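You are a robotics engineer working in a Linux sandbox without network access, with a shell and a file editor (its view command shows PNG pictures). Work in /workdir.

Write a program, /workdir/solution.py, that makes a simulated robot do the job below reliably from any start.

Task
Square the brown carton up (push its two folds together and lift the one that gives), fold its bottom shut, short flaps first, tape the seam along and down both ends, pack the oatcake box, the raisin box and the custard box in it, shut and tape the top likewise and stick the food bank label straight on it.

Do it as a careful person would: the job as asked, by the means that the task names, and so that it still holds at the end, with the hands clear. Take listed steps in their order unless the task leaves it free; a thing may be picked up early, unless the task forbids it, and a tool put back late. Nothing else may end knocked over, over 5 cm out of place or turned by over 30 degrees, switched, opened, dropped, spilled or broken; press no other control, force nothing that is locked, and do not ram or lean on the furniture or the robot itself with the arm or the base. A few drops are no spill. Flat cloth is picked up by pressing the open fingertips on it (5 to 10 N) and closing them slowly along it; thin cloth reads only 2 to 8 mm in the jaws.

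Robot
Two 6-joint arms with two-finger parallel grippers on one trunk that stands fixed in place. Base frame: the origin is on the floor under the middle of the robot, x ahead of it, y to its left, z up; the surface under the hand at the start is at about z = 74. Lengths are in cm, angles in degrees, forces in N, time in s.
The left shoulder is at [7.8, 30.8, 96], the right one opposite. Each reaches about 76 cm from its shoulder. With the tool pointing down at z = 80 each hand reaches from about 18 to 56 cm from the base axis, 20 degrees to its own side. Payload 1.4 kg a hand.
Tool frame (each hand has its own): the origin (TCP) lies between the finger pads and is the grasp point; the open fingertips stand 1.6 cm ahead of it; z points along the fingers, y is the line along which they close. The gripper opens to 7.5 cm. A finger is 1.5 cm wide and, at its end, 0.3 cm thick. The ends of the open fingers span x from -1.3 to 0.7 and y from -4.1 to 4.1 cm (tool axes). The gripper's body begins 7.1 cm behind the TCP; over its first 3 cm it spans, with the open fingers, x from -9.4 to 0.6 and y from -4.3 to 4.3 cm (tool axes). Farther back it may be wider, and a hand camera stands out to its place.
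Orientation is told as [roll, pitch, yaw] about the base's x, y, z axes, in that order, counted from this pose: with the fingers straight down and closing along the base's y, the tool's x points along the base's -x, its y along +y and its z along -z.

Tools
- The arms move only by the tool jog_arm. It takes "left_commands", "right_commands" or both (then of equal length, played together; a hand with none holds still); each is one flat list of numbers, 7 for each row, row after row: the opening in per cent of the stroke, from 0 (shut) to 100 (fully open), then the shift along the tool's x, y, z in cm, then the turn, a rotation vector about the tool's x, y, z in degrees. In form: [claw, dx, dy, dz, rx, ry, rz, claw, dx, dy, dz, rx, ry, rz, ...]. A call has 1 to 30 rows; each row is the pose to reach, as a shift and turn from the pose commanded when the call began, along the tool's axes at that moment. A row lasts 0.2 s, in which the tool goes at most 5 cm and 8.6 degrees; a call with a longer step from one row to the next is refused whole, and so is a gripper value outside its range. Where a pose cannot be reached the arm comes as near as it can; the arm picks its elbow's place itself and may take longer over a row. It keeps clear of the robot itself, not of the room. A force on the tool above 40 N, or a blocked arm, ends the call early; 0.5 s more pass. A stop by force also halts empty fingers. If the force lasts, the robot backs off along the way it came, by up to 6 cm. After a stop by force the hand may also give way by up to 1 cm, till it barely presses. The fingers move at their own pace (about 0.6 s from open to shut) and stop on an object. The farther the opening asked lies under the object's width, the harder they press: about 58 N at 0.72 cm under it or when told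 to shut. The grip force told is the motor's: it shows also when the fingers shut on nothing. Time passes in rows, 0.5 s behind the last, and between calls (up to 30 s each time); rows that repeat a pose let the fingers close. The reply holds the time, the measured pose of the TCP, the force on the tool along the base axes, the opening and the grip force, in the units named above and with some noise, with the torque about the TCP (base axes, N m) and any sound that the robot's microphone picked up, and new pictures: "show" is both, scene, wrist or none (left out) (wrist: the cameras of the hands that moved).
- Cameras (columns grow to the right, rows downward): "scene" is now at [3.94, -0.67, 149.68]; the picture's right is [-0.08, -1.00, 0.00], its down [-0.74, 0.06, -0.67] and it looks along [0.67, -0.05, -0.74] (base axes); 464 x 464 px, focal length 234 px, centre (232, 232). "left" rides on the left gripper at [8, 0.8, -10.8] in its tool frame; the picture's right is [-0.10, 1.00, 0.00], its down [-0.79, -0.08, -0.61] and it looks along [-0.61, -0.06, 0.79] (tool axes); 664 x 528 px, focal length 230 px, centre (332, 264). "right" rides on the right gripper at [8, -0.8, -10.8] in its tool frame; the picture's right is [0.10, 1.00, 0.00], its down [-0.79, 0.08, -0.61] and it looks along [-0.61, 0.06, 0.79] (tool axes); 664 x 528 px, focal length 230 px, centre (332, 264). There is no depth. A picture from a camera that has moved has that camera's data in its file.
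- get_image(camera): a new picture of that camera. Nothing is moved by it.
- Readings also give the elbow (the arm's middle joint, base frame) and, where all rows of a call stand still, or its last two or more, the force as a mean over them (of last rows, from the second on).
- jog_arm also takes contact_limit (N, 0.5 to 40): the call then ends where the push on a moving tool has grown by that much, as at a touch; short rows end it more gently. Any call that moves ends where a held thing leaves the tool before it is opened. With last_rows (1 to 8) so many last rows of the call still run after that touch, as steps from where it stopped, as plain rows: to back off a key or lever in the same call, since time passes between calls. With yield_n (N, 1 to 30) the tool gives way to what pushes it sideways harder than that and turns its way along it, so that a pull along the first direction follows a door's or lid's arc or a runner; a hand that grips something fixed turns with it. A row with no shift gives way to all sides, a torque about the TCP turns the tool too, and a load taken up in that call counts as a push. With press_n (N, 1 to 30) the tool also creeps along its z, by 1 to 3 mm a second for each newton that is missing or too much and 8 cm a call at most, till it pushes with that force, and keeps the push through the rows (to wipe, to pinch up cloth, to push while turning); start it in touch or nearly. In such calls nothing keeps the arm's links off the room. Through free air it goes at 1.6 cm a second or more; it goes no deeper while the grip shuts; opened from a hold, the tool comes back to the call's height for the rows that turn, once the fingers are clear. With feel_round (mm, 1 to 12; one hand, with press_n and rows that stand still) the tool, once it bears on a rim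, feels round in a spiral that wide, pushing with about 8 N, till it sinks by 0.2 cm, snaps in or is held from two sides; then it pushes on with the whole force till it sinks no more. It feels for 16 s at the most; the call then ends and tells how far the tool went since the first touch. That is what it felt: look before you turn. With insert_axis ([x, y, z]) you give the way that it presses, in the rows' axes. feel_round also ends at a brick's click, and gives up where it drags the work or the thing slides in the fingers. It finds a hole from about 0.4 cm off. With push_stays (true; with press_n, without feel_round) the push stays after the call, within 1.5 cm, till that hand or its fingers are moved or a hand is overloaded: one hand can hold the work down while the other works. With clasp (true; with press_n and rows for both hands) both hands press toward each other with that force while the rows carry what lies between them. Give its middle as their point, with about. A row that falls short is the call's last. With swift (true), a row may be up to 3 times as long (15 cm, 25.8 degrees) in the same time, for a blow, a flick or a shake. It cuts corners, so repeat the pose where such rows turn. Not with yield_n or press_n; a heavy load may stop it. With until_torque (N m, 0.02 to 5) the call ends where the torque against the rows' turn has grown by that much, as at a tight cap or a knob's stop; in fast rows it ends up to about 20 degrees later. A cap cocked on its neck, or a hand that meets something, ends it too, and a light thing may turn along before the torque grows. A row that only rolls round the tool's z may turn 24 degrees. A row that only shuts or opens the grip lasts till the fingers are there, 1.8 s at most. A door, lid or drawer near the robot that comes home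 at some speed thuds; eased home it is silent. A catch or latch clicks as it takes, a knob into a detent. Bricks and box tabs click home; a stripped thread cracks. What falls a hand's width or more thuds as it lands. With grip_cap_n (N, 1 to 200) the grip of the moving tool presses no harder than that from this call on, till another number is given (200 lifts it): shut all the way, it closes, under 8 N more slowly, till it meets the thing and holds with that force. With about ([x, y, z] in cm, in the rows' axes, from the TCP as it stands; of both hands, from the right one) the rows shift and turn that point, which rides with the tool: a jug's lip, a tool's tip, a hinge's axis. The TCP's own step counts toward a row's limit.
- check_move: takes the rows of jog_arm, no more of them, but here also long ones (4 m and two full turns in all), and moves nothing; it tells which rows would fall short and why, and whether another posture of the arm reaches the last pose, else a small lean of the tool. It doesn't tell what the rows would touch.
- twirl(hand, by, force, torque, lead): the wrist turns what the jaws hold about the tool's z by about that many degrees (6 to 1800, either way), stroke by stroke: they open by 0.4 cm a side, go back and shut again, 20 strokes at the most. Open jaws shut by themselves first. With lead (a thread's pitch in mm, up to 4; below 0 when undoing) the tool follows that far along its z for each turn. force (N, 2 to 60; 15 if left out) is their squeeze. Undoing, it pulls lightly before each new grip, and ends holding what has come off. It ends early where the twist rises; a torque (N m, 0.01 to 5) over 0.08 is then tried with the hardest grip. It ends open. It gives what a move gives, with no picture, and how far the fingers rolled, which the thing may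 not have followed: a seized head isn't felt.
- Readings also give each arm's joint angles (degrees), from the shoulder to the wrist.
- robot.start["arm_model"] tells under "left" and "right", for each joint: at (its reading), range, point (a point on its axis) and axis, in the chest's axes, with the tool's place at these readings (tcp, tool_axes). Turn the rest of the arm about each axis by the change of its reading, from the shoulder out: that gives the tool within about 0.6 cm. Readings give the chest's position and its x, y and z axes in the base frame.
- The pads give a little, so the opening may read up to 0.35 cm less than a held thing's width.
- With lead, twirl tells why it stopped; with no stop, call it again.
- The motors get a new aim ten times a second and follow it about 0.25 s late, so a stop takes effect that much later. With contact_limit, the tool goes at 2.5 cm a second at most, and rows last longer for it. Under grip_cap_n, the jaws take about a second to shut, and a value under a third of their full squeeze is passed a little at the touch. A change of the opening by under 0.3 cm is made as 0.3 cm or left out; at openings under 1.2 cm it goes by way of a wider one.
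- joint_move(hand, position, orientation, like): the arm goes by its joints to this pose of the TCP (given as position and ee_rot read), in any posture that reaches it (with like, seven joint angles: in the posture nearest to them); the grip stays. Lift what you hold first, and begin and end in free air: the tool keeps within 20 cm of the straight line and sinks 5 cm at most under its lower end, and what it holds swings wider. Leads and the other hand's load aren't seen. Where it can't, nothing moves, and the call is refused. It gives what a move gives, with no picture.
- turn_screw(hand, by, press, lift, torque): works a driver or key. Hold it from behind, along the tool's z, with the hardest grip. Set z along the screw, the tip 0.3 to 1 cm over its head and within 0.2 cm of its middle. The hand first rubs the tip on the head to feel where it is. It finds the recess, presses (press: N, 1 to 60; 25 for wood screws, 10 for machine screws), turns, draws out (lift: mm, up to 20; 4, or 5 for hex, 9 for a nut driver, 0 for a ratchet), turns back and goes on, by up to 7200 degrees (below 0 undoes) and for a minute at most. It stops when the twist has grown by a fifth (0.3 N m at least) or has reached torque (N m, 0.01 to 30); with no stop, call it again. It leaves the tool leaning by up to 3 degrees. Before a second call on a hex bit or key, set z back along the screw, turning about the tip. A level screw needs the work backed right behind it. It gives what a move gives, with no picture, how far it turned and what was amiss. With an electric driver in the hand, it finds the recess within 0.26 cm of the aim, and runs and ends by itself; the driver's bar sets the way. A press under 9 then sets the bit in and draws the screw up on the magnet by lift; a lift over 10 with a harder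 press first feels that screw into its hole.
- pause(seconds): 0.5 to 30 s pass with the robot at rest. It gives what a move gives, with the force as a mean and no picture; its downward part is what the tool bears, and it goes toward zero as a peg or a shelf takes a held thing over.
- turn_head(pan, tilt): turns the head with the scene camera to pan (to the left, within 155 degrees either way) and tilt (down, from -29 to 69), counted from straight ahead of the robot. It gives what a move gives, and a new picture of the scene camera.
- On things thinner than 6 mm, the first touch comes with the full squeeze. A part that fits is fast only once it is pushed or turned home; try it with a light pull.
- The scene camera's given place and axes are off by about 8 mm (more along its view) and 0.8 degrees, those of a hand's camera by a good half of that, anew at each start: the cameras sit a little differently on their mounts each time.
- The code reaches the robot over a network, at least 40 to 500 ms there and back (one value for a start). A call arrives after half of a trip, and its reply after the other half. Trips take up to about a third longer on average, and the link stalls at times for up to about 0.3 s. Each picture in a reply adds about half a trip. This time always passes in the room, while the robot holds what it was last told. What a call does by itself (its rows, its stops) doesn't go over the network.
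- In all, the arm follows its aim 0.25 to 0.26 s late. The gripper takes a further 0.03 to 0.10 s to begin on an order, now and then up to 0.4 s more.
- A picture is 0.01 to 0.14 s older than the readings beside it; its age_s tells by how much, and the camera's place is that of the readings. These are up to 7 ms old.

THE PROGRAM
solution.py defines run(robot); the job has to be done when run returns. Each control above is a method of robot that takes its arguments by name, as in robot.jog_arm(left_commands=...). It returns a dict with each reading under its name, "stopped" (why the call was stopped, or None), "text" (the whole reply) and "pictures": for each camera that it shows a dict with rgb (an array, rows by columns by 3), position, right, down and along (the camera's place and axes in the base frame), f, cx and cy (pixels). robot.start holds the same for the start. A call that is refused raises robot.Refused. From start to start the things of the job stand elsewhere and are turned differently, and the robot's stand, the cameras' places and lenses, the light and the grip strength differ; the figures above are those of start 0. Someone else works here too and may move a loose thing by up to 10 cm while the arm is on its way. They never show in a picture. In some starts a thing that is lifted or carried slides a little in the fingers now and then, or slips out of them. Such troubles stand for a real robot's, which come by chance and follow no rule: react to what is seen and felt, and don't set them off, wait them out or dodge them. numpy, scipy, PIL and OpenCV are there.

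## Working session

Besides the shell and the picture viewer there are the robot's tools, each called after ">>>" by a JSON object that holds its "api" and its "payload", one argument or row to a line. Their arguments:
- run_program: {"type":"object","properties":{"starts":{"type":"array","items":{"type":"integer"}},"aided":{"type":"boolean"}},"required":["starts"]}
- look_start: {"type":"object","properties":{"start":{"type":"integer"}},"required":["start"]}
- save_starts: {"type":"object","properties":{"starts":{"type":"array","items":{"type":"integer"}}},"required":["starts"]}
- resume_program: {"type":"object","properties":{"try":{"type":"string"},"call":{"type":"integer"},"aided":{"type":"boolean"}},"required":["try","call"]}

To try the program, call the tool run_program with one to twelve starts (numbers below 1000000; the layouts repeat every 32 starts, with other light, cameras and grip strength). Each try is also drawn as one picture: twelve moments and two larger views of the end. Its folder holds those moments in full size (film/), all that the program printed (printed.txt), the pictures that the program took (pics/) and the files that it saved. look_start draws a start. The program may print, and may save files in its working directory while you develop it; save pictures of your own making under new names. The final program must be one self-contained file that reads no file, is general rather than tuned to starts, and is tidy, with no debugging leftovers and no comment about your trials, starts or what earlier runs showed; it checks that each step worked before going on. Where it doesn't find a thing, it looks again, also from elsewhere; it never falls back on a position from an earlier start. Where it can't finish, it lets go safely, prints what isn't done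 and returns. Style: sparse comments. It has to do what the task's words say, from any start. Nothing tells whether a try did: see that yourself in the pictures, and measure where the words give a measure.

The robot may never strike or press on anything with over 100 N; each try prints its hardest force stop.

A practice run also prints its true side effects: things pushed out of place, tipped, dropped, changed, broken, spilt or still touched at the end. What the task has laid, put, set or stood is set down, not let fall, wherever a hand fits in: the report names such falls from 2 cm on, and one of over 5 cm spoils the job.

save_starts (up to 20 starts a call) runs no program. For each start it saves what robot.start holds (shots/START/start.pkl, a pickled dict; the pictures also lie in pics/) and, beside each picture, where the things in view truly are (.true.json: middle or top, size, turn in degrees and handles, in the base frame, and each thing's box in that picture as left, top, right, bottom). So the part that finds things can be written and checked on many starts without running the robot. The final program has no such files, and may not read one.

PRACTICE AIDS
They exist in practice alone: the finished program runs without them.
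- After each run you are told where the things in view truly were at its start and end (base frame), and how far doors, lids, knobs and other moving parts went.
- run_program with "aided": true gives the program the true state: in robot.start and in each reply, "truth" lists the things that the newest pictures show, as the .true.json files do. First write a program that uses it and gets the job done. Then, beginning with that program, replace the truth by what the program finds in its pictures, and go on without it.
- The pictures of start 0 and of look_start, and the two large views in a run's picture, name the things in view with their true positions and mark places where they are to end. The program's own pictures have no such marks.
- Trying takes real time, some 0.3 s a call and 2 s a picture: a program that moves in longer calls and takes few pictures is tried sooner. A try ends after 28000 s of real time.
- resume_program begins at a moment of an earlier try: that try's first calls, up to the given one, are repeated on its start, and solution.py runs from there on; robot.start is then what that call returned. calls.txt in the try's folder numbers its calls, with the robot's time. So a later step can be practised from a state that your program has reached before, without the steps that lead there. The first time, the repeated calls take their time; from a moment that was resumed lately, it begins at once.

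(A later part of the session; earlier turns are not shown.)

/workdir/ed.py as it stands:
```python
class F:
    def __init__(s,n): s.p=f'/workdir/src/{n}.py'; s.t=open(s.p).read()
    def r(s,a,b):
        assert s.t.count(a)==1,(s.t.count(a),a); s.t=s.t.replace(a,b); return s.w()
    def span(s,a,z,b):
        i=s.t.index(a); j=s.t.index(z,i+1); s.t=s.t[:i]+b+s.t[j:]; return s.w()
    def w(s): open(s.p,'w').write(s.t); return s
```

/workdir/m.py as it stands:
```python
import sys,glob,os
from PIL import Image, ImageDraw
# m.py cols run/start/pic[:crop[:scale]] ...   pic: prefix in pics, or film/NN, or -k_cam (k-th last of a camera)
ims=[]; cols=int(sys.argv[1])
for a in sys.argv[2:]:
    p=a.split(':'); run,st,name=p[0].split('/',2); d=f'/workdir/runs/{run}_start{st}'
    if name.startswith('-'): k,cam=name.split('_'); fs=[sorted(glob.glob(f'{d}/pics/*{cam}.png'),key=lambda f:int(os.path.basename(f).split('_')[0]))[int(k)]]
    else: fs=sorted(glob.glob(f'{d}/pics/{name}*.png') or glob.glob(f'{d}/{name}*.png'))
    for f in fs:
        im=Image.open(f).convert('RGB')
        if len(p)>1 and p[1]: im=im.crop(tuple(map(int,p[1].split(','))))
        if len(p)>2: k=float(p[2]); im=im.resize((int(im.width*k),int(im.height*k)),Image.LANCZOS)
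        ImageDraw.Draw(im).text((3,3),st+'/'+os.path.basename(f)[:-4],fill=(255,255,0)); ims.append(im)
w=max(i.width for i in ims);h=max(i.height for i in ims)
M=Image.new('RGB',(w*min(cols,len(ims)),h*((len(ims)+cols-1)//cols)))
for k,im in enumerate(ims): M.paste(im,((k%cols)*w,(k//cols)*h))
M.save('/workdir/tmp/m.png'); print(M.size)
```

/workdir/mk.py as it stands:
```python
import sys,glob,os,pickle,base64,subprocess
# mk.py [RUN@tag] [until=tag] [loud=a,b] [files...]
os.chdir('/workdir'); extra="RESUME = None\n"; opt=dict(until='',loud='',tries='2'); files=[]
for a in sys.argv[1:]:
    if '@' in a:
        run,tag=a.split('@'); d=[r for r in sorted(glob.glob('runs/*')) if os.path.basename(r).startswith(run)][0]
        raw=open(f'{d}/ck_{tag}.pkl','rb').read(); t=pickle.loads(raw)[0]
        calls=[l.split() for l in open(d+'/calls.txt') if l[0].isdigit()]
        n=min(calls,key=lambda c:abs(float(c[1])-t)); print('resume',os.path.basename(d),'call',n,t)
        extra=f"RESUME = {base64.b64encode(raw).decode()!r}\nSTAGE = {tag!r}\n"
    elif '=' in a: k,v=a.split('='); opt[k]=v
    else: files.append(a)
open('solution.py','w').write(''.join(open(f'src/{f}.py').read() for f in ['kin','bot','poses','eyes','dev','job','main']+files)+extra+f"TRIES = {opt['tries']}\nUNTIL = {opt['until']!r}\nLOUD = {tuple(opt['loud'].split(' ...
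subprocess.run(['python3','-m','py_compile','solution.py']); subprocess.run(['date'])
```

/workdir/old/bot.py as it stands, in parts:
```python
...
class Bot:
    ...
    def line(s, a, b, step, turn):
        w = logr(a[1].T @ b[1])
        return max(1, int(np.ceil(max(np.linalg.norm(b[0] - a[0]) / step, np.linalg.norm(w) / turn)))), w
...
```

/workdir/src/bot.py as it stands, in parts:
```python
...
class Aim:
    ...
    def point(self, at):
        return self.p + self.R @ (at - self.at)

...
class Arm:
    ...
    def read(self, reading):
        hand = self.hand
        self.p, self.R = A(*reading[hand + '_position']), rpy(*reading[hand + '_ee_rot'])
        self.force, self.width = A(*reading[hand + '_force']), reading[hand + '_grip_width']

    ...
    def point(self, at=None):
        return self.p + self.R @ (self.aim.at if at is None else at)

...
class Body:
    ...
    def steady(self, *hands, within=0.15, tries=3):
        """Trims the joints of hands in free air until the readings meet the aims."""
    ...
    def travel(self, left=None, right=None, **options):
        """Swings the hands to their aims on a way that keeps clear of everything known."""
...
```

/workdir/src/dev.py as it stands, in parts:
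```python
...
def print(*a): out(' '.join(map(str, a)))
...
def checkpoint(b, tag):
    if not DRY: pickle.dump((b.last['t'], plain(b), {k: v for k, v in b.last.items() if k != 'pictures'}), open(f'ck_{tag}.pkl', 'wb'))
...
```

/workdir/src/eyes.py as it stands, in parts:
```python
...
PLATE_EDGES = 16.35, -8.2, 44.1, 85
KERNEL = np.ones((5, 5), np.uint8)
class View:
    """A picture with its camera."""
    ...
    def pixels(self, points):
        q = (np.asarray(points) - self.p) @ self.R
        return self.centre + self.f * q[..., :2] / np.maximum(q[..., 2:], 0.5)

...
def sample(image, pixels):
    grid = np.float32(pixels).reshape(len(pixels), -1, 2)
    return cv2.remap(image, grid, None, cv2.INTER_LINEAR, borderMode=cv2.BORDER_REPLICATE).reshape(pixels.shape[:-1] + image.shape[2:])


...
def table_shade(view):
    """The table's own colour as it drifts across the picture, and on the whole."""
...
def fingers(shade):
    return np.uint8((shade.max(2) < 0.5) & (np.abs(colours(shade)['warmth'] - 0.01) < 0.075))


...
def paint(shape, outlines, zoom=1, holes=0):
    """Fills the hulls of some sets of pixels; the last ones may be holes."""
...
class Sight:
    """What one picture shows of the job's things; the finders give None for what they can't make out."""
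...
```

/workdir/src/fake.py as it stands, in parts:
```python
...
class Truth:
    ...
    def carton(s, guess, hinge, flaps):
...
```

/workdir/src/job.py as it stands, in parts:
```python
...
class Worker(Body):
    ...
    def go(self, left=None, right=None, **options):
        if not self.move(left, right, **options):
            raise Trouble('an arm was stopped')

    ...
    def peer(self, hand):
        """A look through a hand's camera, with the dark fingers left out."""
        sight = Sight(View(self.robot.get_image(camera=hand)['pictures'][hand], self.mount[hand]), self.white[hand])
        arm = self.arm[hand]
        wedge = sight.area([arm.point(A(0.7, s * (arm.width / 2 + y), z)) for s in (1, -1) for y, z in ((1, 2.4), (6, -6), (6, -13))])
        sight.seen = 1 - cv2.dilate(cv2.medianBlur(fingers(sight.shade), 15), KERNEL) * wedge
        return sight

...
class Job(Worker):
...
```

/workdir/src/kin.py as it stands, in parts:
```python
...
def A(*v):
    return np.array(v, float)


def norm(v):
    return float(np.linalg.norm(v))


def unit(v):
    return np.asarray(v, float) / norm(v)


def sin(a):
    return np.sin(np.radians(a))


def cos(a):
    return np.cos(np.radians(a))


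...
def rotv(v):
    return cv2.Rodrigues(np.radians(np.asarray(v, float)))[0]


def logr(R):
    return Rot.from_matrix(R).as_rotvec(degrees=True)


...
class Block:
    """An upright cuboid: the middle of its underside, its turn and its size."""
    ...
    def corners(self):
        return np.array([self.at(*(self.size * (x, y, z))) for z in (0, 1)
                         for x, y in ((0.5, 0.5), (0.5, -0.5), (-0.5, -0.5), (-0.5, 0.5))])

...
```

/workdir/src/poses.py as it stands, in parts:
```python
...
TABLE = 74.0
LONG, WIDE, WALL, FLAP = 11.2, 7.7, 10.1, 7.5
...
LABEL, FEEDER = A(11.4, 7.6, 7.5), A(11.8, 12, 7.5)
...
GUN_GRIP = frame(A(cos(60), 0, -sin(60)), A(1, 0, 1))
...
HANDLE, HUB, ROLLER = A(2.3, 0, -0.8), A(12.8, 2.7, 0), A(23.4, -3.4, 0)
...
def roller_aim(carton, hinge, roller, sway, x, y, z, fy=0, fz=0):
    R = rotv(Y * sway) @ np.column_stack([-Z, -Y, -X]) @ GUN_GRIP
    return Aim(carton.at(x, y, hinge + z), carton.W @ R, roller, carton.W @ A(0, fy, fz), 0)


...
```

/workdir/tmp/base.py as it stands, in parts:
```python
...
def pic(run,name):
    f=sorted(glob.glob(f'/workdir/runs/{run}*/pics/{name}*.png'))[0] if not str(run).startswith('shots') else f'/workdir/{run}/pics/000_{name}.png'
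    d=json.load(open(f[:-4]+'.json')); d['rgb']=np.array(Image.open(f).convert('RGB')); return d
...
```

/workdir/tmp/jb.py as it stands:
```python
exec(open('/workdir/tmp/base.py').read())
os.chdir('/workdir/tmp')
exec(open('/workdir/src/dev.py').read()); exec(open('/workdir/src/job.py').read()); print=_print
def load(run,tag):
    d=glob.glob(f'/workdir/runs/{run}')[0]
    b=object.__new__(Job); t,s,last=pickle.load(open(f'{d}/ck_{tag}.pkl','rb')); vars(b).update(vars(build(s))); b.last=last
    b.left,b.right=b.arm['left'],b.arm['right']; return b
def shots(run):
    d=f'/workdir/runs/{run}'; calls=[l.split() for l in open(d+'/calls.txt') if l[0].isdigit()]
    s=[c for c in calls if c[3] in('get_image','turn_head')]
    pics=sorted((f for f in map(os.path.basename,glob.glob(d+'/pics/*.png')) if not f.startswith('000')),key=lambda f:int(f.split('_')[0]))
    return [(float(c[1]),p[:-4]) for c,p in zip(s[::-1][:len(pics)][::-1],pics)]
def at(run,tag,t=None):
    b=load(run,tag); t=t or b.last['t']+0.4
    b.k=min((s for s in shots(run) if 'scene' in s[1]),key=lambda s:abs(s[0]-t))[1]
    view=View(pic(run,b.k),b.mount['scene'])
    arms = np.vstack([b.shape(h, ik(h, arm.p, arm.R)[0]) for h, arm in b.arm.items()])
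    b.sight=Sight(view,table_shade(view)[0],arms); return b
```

View /workdir/tmp/m.png

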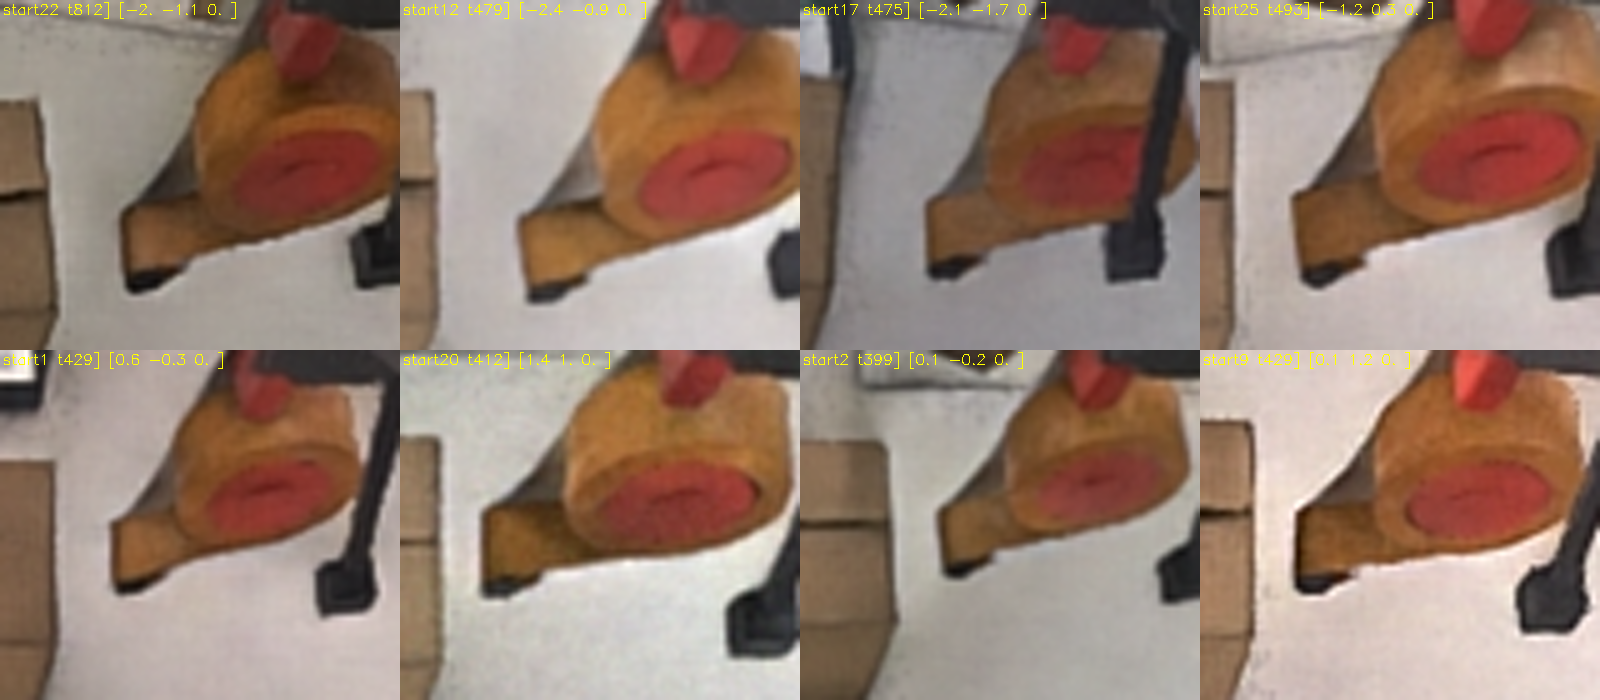

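```bash
cd /workdir && cat > tmp/rol2.py <<'EOF'
exec(open('/workdir/tmp/jb.py').read())
b=load('119_start22','tape1'); v=View(pic('121_start22','568_scene'),b.mount['scene']); print(b.mount['scene'])
h=A(39.1,-21.8,111.5); c=A(39.0,-23.8,102.2)
ex=A(-0.01,-0.03,-1); ey=A(0,-1,0.03); ez=np.cross(ex,ey)
S=7; x0,y0=190,100
im=cv2.resize(np.uint8(v.rgb[y0:y0+130,x0:x0+180]),None,fx=S,fy=S,interpolation=cv2.INTER_CUBIC)
def P(p): return tuple(np.int32((v.pixels(p)-(x0,y0)+0.5)*S))
for cen,r,zs in ((ROLLER,1.8,(-2.4,2.4)),(HUB,3.7,(2.7,)),(HUB,5.4,(-2.4,2.4))):
    for z in zs:
        for a in range(0,360,10): cv2.circle(im,P(h+ex*(cen[0]+r*cos(a))+ey*(cen[1]+r*sin(a))+ez*z),1,(0,255,255),-1)
k=Block((38.4,-1.2,74),1.5,(15.4,22.4,17.9))
for p in k.corners(): cv2.circle(im,P(p),3,(0,255,0),-1)
cv2.imwrite('/workdir/tmp/m.png',im[...,::-1])
EOF
python3 tmp/rol2.py
```

```text
[ 0.1  0.4  1.8 -0.5  0.2 -0.4]
```

View /workdir/tmp/m.png

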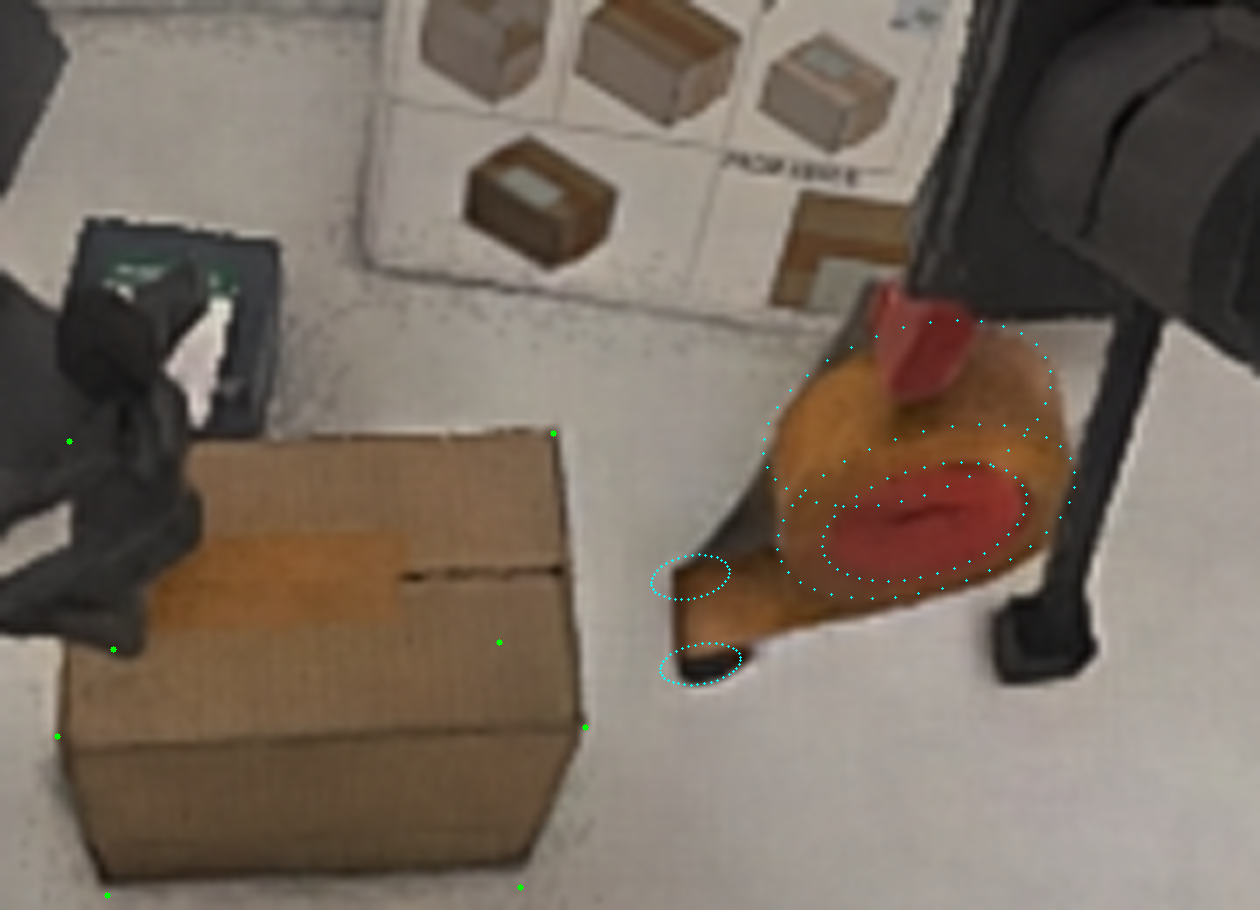

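```bash
cd /workdir && python3 - <<'EOF'
from ed import F
F('poses').r("""def roller_aim(carton, hinge, roller, sway, x, y, z, fy=0, fz=0):
    R = rotv(Y * sway) @ np.column_stack([-Z, -Y, -X]) @ GUN_GRIP
""","""def roller_aim(carton, hinge, roller, x, y, z, fy=0, fz=0):
    R = np.column_stack([-Z, -Y, -X]) @ GUN_GRIP
""")
F('job').r("roller_aim(carton, self.hinge, roller, sway, 0.6","roller_aim(carton, self.hinge, roller, 0.6")
F('job').r("        roller, sway = GUN_GRIP.T @ (ROLLER - HANDLE), 0\n","        roller = GUN_GRIP.T @ (ROLLER - HANDLE)\n")
F('job').r("        roller, sway = self.right.R.T @ (seen - self.right.p), 2.4 * (seen - self.right.point(roller))[0]\n","        roller = self.right.R.T @ (seen - self.right.p)\n")
EOF
cat > src/x1.py <<'EOF'

def run_tape(self, carton):
    roller = GUN_GRIP.T @ (ROLLER - HANDLE)
    aim = lambda *m: roller_aim(carton, self.hinge, roller, *m)
    self.peer('left')
    self.travel(right=aim(0, -LONG - 6, 4), step=3, turn=6)
    for y, z in ((-LONG - 6, 4), (-LONG + 2, 4.5), (-LONG - 6, 4), (-LONG - 6, -3), (-LONG - 3.5, -6.5)):
        self.go(right=aim(0, y, z), step=1.5); self.steady('right'); self.peer('left')
        T = {t['name']: t for t in self.last.get('truth', [])}
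        print(y, z, self.right.point(roller), {k: v for k, v in T.get('red tape gun', {}).items() if k in ('centre', 'handles', 'tilt')})
    checkpoint(self, 'x')
    raise KeyboardInterrupt
Job.run_tape = run_tape
_run = run
def run(robot):
    try: _run(robot)
    except KeyboardInterrupt: pass
EOF
python3 mk.py 119_start12@long1 until=tape1 tries=1 x1
```

```text
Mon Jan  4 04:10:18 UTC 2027
resume 119_start12 call ['237', '429.4', 's', 'jog_arm'] 429.4
```

>>> {"api": "resume_program", "payload": {
  "try": "119_start12",
  "call": 237,
  "aided": true
}}

```text
start 12: the program crashed; ended at 496 s after 53 calls; force stops 0; side effects: wj carton back bottom is still touched; wj carton front bottom is still touched; wj gun is still touched; picture: runs/122_start12/film.png
truly, at the start (base frame, cm): brown carton middle [42.0, -17.5, 74.2], turned -90.0 degrees; oatcake box middle [30.9, 6.3, 76.0], turned -97.0 degrees; brown carton inside top [37.5, -17.5, 81.8], turned -90.0 degrees; raisin box middle [39.3, 7.3, 75.8], turned -88.0 degrees; custard box middle [48.8, 7.8, 76.1], turned -112.0 degrees; food bank label middle [64.0, -5.0, 81.5], turned -90.0 degrees; brown carton left bottom flap middle [33.5, -14.0, 74.8], turned to 0.0 degrees (shut 90.0, open 0.0); brown carton front bottom flap middle [33.1, -17.5, 74.2], turned to 0.0 degrees (shut 90.0, open 0.0); brown carton left wall middle [42.0, -14.0, 74.8], turned to 2.0 degrees (shut 90.0, open 0.0); brown carton back bottom flap middle [33.1, -32.5, 75.1], turned to 0.0 degrees (shut 90.0, open 0.0); brown carton back wall middle [42.0, -32.5, 75.1], turned to 178.0 degrees (shut 90.0, open 0.0); brown carton left top flap middle [50.5, -14.0, 74.8], turned to 0.0 degrees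 (shut 90.0, open 0.0); brown carton front top flap middle [50.9, -17.5, 74.2], turned to 0.0 degrees (shut 90.0, open 0.0); brown carton back top flap middle [50.9, -32.5, 75.1], turned to 0.0 degrees (shut 90.0, open 0.0); label feeder middle [66.6, -5.0, 77.7], turned -90.0 degrees; red tape gun middle [48.4, -54.6, 76.9], turned 10.0 degrees
truly, at the end (base frame, cm): brown carton middle [31.3, -0.7, 86.6], turned -90.0 degrees; oatcake box middle [45.4, 36.6, 76.0], turned -93.0 degrees; brown carton inside top [38.9, -0.7, 91.1], turned -90.0 degrees; raisin box middle [36.3, 38.6, 75.8], turned -93.0 degrees; custard box middle [26.6, 37.6, 76.1], turned -93.0 degrees; food bank label middle [64.0, -5.0, 81.5], turned -90.0 degrees; brown carton left bottom flap middle [38.8, 6.4, 90.9], turned to 96.9 degrees (shut 90.0, open 0.0); brown carton left wall middle [39.0, 10.1, 86.6], turned to 87.5 degrees (shut 90.0, open 0.0); brown carton front bottom flap middle [35.1, -0.7, 91.7], turned to 90.5 degrees (shut 90.0, open 0.0); brown carton back bottom flap middle [42.9, -1.4, 92.3], turned to 80.6 degrees (shut 90.0, open 0.0); red tape gun middle [37.8, -21.6, 97.4], turned -137.0 degrees; brown carton back wall middle [46.6, -1.4, 86.6], turned to 92.5 degrees (shut 90.0, open 0.0); brown carton left top flap middle [39.0, 10.1, 78.1], turned to -0.0 degrees (shut 90.0, open 0.0); brown carton right bottom flap middle [39.0, -8.4, 90.8], turned to 97.1 degrees (shut 90.0, open 0.0); brown carton right wall middle [38.9, -12.2, 86.6], turned to 87.5 degrees (shut 90.0, open 0.0); brown carton back top flap middle [46.3, -1.4, 77.8], turned to 4.2 degrees (shut 90.0, open 0.0)
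truly, parts that move: brown carton left bottom flap turns from 90 (shut) to 0 (open) degrees: 0 at the start, 0 to 161.9 on the way, 96.9 at the end; brown carton front bottom flap turns from 90 (shut) to 0 (open) degrees: 0 at the start, -3.4 to 90.5 on the way, 90.5 at the end; brown carton left wall turns from 90 (shut) to 0 (open) degrees: 2 at the start, 2 to 135 on the way, 87.5 at the end; brown carton back bottom flap turns from 90 (shut) to 0 (open) degrees: 0 at the start, -9 to 90.5 on the way, 80.6 at the end; brown carton back wall turns from 90 (shut) to 0 (open) degrees: 178 at the start, 45 to 178 on the way, 92.5 at the end; brown carton left top flap turns from 90 (shut) to 0 (open) degrees: 0 at the start, 0 to 0 on the way, -0 at the end; brown carton front top flap turns from 90 (shut) to 0 (open) degrees: 0 at the start, -6 to 4.9 on the way, 0.7 at the end; brown carton back top flap turns from 90 (shut) to 0 (open) degrees: 0 at the start, -0.5 to 15.1 on the way, 4.2 at the end
-17.2 4 [38.1 -18.5 95.9] {'centre': [37.8, -23.9, 108.2], 'tilt': 88, 'handles': [[38.0, -21.9, 117.5]]}
-9.2 4.5 [38.7 -10.7 96.3] {'centre': [38.4, -16.4, 108.7], 'tilt': 89, 'handles': [[38.6, -14.2, 117.9]]}
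-17.2 4 [38. -18.5 95.6] {'centre': [37.7, -24.1, 107.9], 'tilt': 88, 'handles': [[38.1, -22.0, 117.2]]}
-17.2 -3 [37.9 -18.4 88.6] {'centre': [37.7, -24.1, 100.7], 'tilt': 88, 'handles': [[38.1, -22.1, 110.0]]}
-14.7 -6.5 [38.1 -15.9 85.1] {'centre': [37.8, -21.6, 97.4], 'tilt': 88, 'handles': [[38.1, -19.6, 106.7]]}
Traceback (most recent call last):
  File "solution.py", line 1972, in run
    try: _run(robot)
         ~~~~^^^^^^^
  File "solution.py", line 1951, in run
    try: b.attempt(f, *args, tries=TRIES)
         ~~~~~~~~~^^^^^^^^^^^^^^^^^^^^^^^
  File "solution.py", line 1186, in attempt
    return step(*args)
  File "solution.py", line 1833, in tape_end
    self.run_tape(carton)
    ~~~~~~~~~~~~~^^^^^^^^
  File "solution.py", line 1967, in run_tape
    checkpoint(self, 'x')
    ~~~~~~~~~~^^^^^^^^^^^
  File "solution.py", line 1034, in checkpoint
    if not DRY: pickle.dump((b.last['t'], plain(b), {k: v for k, v in b.last.items() if k != 'pictures'}), open(f'ck_{tag}.pkl', 'wb'))
                ~~~~~~~~~~~^^^^^^^^^^^^^^^^^^^^^^^^^^^^^^^^^^^^^^^^^^^^^^^^^^^^^^^^^^^^^^^^^^^^^^^^^^^^^^^^^^^^^^^^^^^^^^^^^^^^^^^^^^^^
AttributeError: Can't get local object 'Job.take_gun.<locals>.<lambda>'
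```

```bash
cd /workdir && python3 m.py 3 122/12/-6_left 122/12/-5_left 122/12/-4_left 122/12/-3_left 122/12/-2_left 122/12/-1_left
```

```text
(1992, 1056)
```

View /workdir/tmp/m.png

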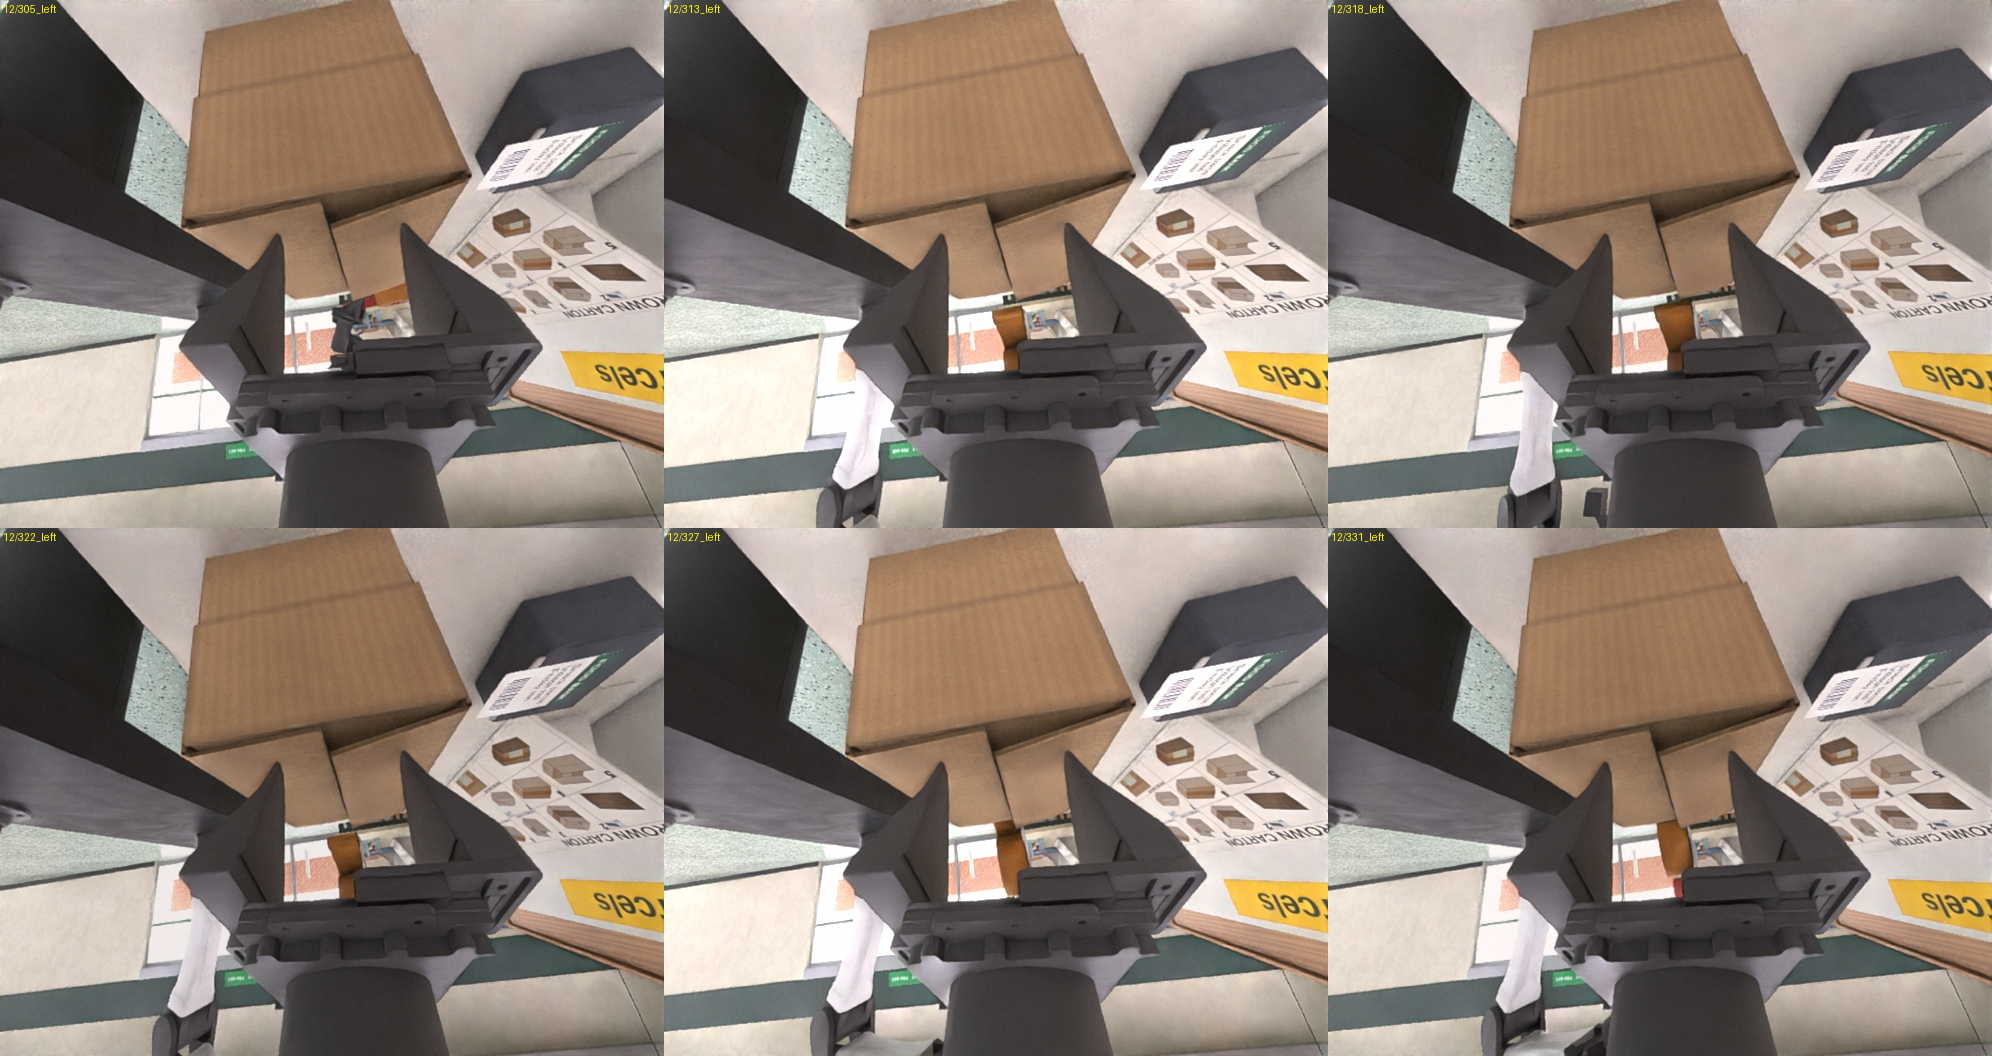

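```bash
cd /workdir && python3 - <<'EOF'
from ed import F
F('dev').r("""    s = f"[{tag} t""","""    if tag in ('roller', 'roll', 'lined') and 'handles' in T.get('red tape gun', ()):
        g = T['red tape gun']; h = A(*g['handles'][0]); d = A(*g['centre']) - h
        ex = unit(rotv(X * 10.5) @ d); r = h + 23.4 * ex - 3.4 * np.cross(-X, ex)
        W = [A(*t['centre']) for n, t in T.items() if n in ('brown carton left wall', 'brown carton right wall')]
        F = [A(*t['centre']) for n, t in T.items() if n.split()[2:] in ([s, 'bottom' if b.hinge > 15 else 'top', 'flap'] for s in ('front', 'back'))]
        more = (*more, 'true', r - Z * (TABLE + b.hinge), g['tilt'], 'walls', [w[:2].tolist() for w in W], np.mean(F, 0)[:2] if len(F) == 2 else '')
    s = f"[{tag} t""")
EOF
python3 mk.py 119_start12@long1 until=tape1 tries=1 loud=roller,roll,taped
```

```text
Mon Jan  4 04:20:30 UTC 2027
resume 119_start12 call ['237', '429.4', 's', 'jog_arm'] 429.4
```

>>> {"api": "resume_program", "payload": {
  "try": "119_start12",
  "call": 237,
  "aided": true
}}

```text
start 12: the program ran to its end; ended at 545 s after 69 calls; force stops 0; side effects: none; picture: runs/123_start12/film.png
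truly, at the start (base frame, cm): brown carton middle [42.0, -17.5, 74.2], turned -90.0 degrees; oatcake box middle [30.9, 6.3, 76.0], turned -97.0 degrees; brown carton inside top [37.5, -17.5, 81.8], turned -90.0 degrees; raisin box middle [39.3, 7.3, 75.8], turned -88.0 degrees; custard box middle [48.8, 7.8, 76.1], turned -112.0 degrees; food bank label middle [64.0, -5.0, 81.5], turned -90.0 degrees; brown carton left bottom flap middle [33.5, -14.0, 74.8], turned to 0.0 degrees (shut 90.0, open 0.0); brown carton front bottom flap middle [33.1, -17.5, 74.2], turned to 0.0 degrees (shut 90.0, open 0.0); brown carton left wall middle [42.0, -14.0, 74.8], turned to 2.0 degrees (shut 90.0, open 0.0); brown carton back bottom flap middle [33.1, -32.5, 75.1], turned to 0.0 degrees (shut 90.0, open 0.0); brown carton back wall middle [42.0, -32.5, 75.1], turned to 178.0 degrees (shut 90.0, open 0.0); brown carton left top flap middle [50.5, -14.0, 74.8], turned to 0.0 degrees (shut 90.0, open 0.0); brown carton front top flap middle [50.9, -17.5, 74.2], turned to 0.0 degrees (shut 90.0, open 0.0); brown carton back top flap middle [50.9, -32.5, 75.1], turned to 0.0 degrees (shut 90.0, open 0.0); label feeder middle [66.6, -5.0, 77.7], turned -90.0 degrees; red tape gun middle [48.4, -54.6, 76.9], turned 10.0 degrees
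truly, at the end (base frame, cm): brown carton middle [31.1, -0.7, 86.6], turned -90.0 degrees; red tape gun middle [47.3, -53.9, 76.9], turned 26.0 degrees
truly, parts that move: brown carton left bottom flap turns from 90 (shut) to 0 (open) degrees: 0 at the start, 0 to 97 on the way, 96.9 at the end; brown carton front bottom flap turns from 90 (shut) to 0 (open) degrees: 0 at the start, 0 to 90.5 on the way, 53.4 at the end; brown carton left wall turns from 90 (shut) to 0 (open) degrees: 2 at the start, 2 to 87.4 on the way, 87.4 at the end; brown carton back bottom flap turns from 90 (shut) to 0 (open) degrees: 0 at the start, 0 to 90.5 on the way, 53.4 at the end; brown carton back wall turns from 90 (shut) to 0 (open) degrees: 178 at the start, 92.5 to 178 on the way, 92.6 at the end; brown carton left top flap turns from 90 (shut) to 0 (open) degrees: 0 at the start, 0 to 0 on the way, 0 at the end; brown carton front top flap turns from 90 (shut) to 0 (open) degrees: 0 at the start, 0 to 2.5 on the way, 1.5 at the end; brown carton back top flap turns from 90 (shut) to 0 (open) degrees: 0 at the start, 0 to 4.1 on the way, 3 at the end
bbf=80 btf=4 lbf=97 rbf=97
[roll t489] -12.00 -6.50 6.50 0 [0.6 -11.1 -6.3] true [41.1 -13.6 -8.4] 88 walls [] [38.9 -1. ] Le[0.3 -0.  0.2] Re[0.3 0.8 0.2] bbf=80 btf=4 lbf=97 rbf=97
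[roll t490] -11.10 -6.50 6.50 0 [0.5 -10.9 -6.3] true [41. -13.7 -8.3] 88 walls [] [38.9 -1. ] Le[0.3 -0.  0.2] Re[0.2 0.2 0.2] bbf=80 btf=4 lbf=97 rbf=97
[roll t492] -11.10 -1.30 6.50 0 [0.5 -11.  -1.2] true [40.8 -13.8 -3.3] 88 walls [] [38.9 -1. ] Le[0.3 -0.  0.2] Re[0.1 0.2 0.1] bbf=80 btf=4 lbf=97 rbf=97
[roll t493] -12.00 -0.50 2.50 0 [0.7 -11.5 -0.2] true [41.2 -13.7 -2.2] 88 walls [] [38.9 -1. ] Le[0.4 0.1 0.2] Re[0.3 0.5 0.3] bbf=80 btf=4 lbf=97 rbf=97
[roll t494] -12.00 0.10 2.50 0 [0.6 -11.4  0.4] true [41.2 -13.6 -1.5] 88 walls [] [38.9 -1. ] Le[0.4 0.1 0.2] Re[0.3 0.5 0.3] bbf=80 btf=4 lbf=97 rbf=97
[roll t494] -12.00 0.70 2.50 0 [0.6 -11.5  1.1] true [41.3 -13.9 -0.8] 89 walls [] [38.9 -1. ] Le[0.4 0.1 0.2] Re[0.3 0.5 0.4] bbf=80 btf=4 lbf=97 rbf=97
[roll t495] -12.00 1.30 2.50 0 [0.7 -11.5  1.6] true [41.3 -13.8 -0.3] 89 walls [] [38.9 -1. ] Le[0.4 0.1 0.2] Re[0.3 0.5 0.3] bbf=80 btf=4 lbf=97 rbf=97
[roll t496] -12.00 1.90 2.50 0 [1. -11.  2.6] true [41.8 -13.2  0.7] 89 walls [] [38.9 -1. ] Le[0.4 0.1 0.2] Re[0.7 1. 0.7] bbf=80 btf=4 lbf=97 rbf=97
[roll t497] -12.00 2.50 2.50 0 [1. -11.  2.9] true [41.6 -13.2  1. ] 89 walls [] [38.9 -1. ] Le[0.4 0.1 0.2] Re[0.7 1. 0.4] bbf=80 btf=4 lbf=97 rbf=97
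[roll t498] -12.00 3.10 2.50 0 [1.3 -10.8  4. ] true [42.1 -13.1  2. ] 90 walls [] [38.9 -1. ] Le[0.4 0.1 0.2] Re[0.9 1.2 0.9] bbf=80 btf=4 lbf=97 rbf=97
[roll t499] -12.00 3.70 2.50 0 [1.6 -8.9 5.1] true [42.5 -10.7  3.1] 90 walls [] [38.9 -1.1] Le[0.4 0.1 0.2] Re[1.3 3.1 1.4] bbf=80 btf=4 lbf=97 rbf=97
[roll t500] -9.20 4.80 0 -2 [0. -8.9 4.5] true [41.1 -10.7  2.7] 88 walls [] [38.9 -1.1] Le[0.4 0.1 0.2] Re[-0.3 0.3 -0.2] bbf=80 btf=4 lbf=97 rbf=97
[roll t502] -9.60 4.40 0 -7.50 [-0.6 -9.7 3.5] true [40.4 -11.4  1.7] 86 walls [] [38.6 -1.1] Le[0.2 0.2 0.1] Re[-1. -0.1 -1. ] bbf=89 btf=3 ftf=2 lbf=97 rbf=97
[roll t503] -9.60 3.40 0 -7.50 [-0.1 -9.4 3.2] true [41. -11.1  1.5] 88 walls [] [38.6 -1.1] Le[0.2 0.2 0.1] Re[-0.4 0.2 -0.1] btf=3 ftf=2 lbf=97 rbf=97
[roll t507] 2.40 3.40 0.90 -7.50 [-0.4 3.1 3.3] true [41.1 0.8 1.5] 89 walls [] [38.6 -1.1] Le[0.2 0.2 0.1] Re[0.  0.7 -0.2] btf=3 ftf=2 lbf=97 rbf=97
[taped t541] 0.00 0.00 rbf=97
tape_end: the tape does not cover the seam and the end
TROUBLE tape1 the tape does not cover the seam and the end 541.1
END tape1 541.1
```

```bash
cd /workdir && cp -r src src_bak123 && python3 - <<'EOF'
from ed import F
e=F('eyes')
e.r("""        self.rgb = np.asarray(picture['rgb'], np.float32)
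""","""        self.picture, self.rgb = picture, np.asarray(picture['rgb'], np.float32)
""")
e.r("""    def onto(self, pixels, z):
        \"\"\"Where the rays through these pixels meet a level.\"\"\"
        d = (np.asarray(pixels) - self.centre) / self.f
        d = np.concatenate([d, np.ones_like(d[..., :1])], -1) @ self.R.T
""","""    def rays(self, pixels):
        d = (np.asarray(pixels) - self.centre) / self.f
        return np.concatenate([d, np.ones_like(d[..., :1])], -1) @ self.R.T

    def onto(self, pixels, z):
        \"\"\"Where the rays through these pixels meet a level.\"\"\"
        d = self.rays(pixels)
""")
e.span("def find_mount(picture):","def table_shade(view):",'''def fit_mount(picture, edges, crossing, reaches, spread):
    """How a camera sits off its given pose, from points on known edges, each with its ways outward and along."""
    points, outward, along = np.array(edges).transpose(1, 0, 2)
    mount, camera = np.zeros(6), {**picture, 'rgb': 0}
    for reach in reaches:
        pixels = View(camera, mount).pixels(points[:, None] + outward[:, None] * np.linspace(-reach, reach, 81)[:, None])
        k, good = crossing(pixels)

        def misfit(m):
            view = View(camera, m)
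            normal = np.cross(view.rays(pixels[np.arange(len(k)), k]), along)
            off = (((points - view.p) * normal).sum(1) / np.linalg.norm(normal, axis=1))[good]
            return np.r_[off / (1 + np.abs(off) * 4) ** 0.5 / 0.55, m / spread]

        mount = least_squares(misfit, mount).x
    return mount


def find_mount(picture):
    """The scene camera's mount, from the edges of the robot's own dark base plate."""
    def crossing(pixels):
        grey = sample(View(picture).rgb.mean(2), pixels)
        dark, light = np.median(grey[:, :15], 1), np.percentile(grey[:, -25:], 60, 1)
        k = (grey > (dark + light)[:, None] / 2).argmax(1)
        return k, (light > dark * 1.5) & (dark < np.median(dark) * 1.4) & (k > 5)

    front, back, side, level = PLATE_EDGES
    edges = [(A(front, y, level), X, Y) for y in np.arange(-38, 39, 1.5)]
    edges += [(A(back, s * y, level), -X, Y) for y in np.arange(14, 39, 1.0) for s in (1, -1)]
    edges += [(A(x, s * side, level), Y * s, X) for x in np.r_[-6.5:0:0.4, 13.8:15.3:0.3] for s in (1, -1)]
    return fit_mount(picture, edges, crossing, (3.5, 1.6, 1.2), A(0.5, 0.5, 1.2, 0.6, 0.6, 0.6))


''')
e.r("""    def label_end(self""",'''    def along_seam(self, carton, hinge):
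        """A view from the carton's left end, set right by the carton's own edges."""
        def crossing(pixels):
            card = sample(self.mask['card'], pixels)
            inner, outer = (cv2.blur(np.float32(v), (7, 1)) for v in (card, (1 - card) * sample(self.seen, pixels)))
            step = inner[:, :-8] * outer[:, 8:]
            return (step - np.abs(np.arange(-36, 37)) / 150).argmax(1) + 4, step.max(1) > 0.6

        ways = carton.W.T
        edges = [(carton.at(s * WIDE, y, hinge + 0.1), ways[0] * s, ways[1]) for y in np.arange(-6, 11, 0.5) for s in (1, -1)]
        edges += [(carton.at(s * WIDE, LONG, hinge - z), ways[0] * s, ways[2]) for z in np.arange(0.5, 9, 0.4) for s in (1, -1)]
        return View(self.view.picture, fit_mount(self.view.picture, edges, crossing, (3.5, 3, 2, 2), A(4, 4, 4, 20, 20, 20)))

    def strip(self, carton, hinge):
        """Where the middle of the tape's lower end hangs over the carton's right end."""
        xs, zs = np.arange(-7, 7, 0.15), np.arange(1.5, 10, 0.15)
        points = [[carton.at(x, -LONG, hinge + z) for z in zs] for x in xs]
        warmth = sample(self.mask['warmth'], self.along_seam(carton, hinge).pixels(points))
        self.dbg = warmth

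    def label_end(self''')
EOF
cat > tmp/rol3.py <<'EOF'
exec(open('/workdir/tmp/jb.py').read())
b=load('119_start12','long1'); c=Block((39,-1.1,74),-3.5,LABEL); T=[]
print(b.mount['scene'], find_mount(pic('119_start12',shots('119_start12')[0][1])))
for k in ('313_left','318_left'):
    s=Sight(View(pic('122_start12',k),b.mount['left']),b.white['left'])
    s.seen=1-cv2.dilate(cv2.medianBlur(fingers(s.shade),15),KERNEL)*paint(s.seen.shape,[[(265,215),(420,210),(560,350),(160,350)]])
    t=time.time(); v=s.along_seam(c,17.7); print(time.time()-t, v.p-s.view.p, logr(v.R@s.view.R.T))
    im=np.uint8(s.view.rgb).copy()
    for vv,col in ((s.view,(255,0,0)),(v,(0,255,0))):
        P=np.int32(vv.pixels(Block(c.foot,c.yaw,(15.4,22.4,17.8)).corners()))
        for i,j in ((4,5),(5,6),(6,7),(7,4),(0,4),(3,7)): cv2.line(im,tuple(P[i]),tuple(P[j]),col)
        P=np.int32(vv.pixels([c.at(0,y,17.8) for y in (11.2,-11.2)])); cv2.line(im,tuple(P[0]),tuple(P[1]),col)
    s.strip(c,17.7); d=cv2.resize(np.uint8(np.clip(s.dbg.T[::-1]*500,0,255)),(664,400),interpolation=0)
    T.append(np.vstack([im,np.dstack([d]*3)]))
cv2.imwrite('/workdir/tmp/m.png',np.hstack(T)[...,::-1])
EOF
python3 tmp/rol3.py
```

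```text
[ 0.1  0.2 -0.6 -0.5  0.1 -0.5] [ 0.   0.2 -0.6 -0.5  0.1 -0.5]
0.04315185546875 [ 1.  -0.3  0.2] [ 1.  -3.5 -2.5]
0.047872304916381836 [ 1.  -0.3  0.2] [ 1.  -3.5 -2.5]
```

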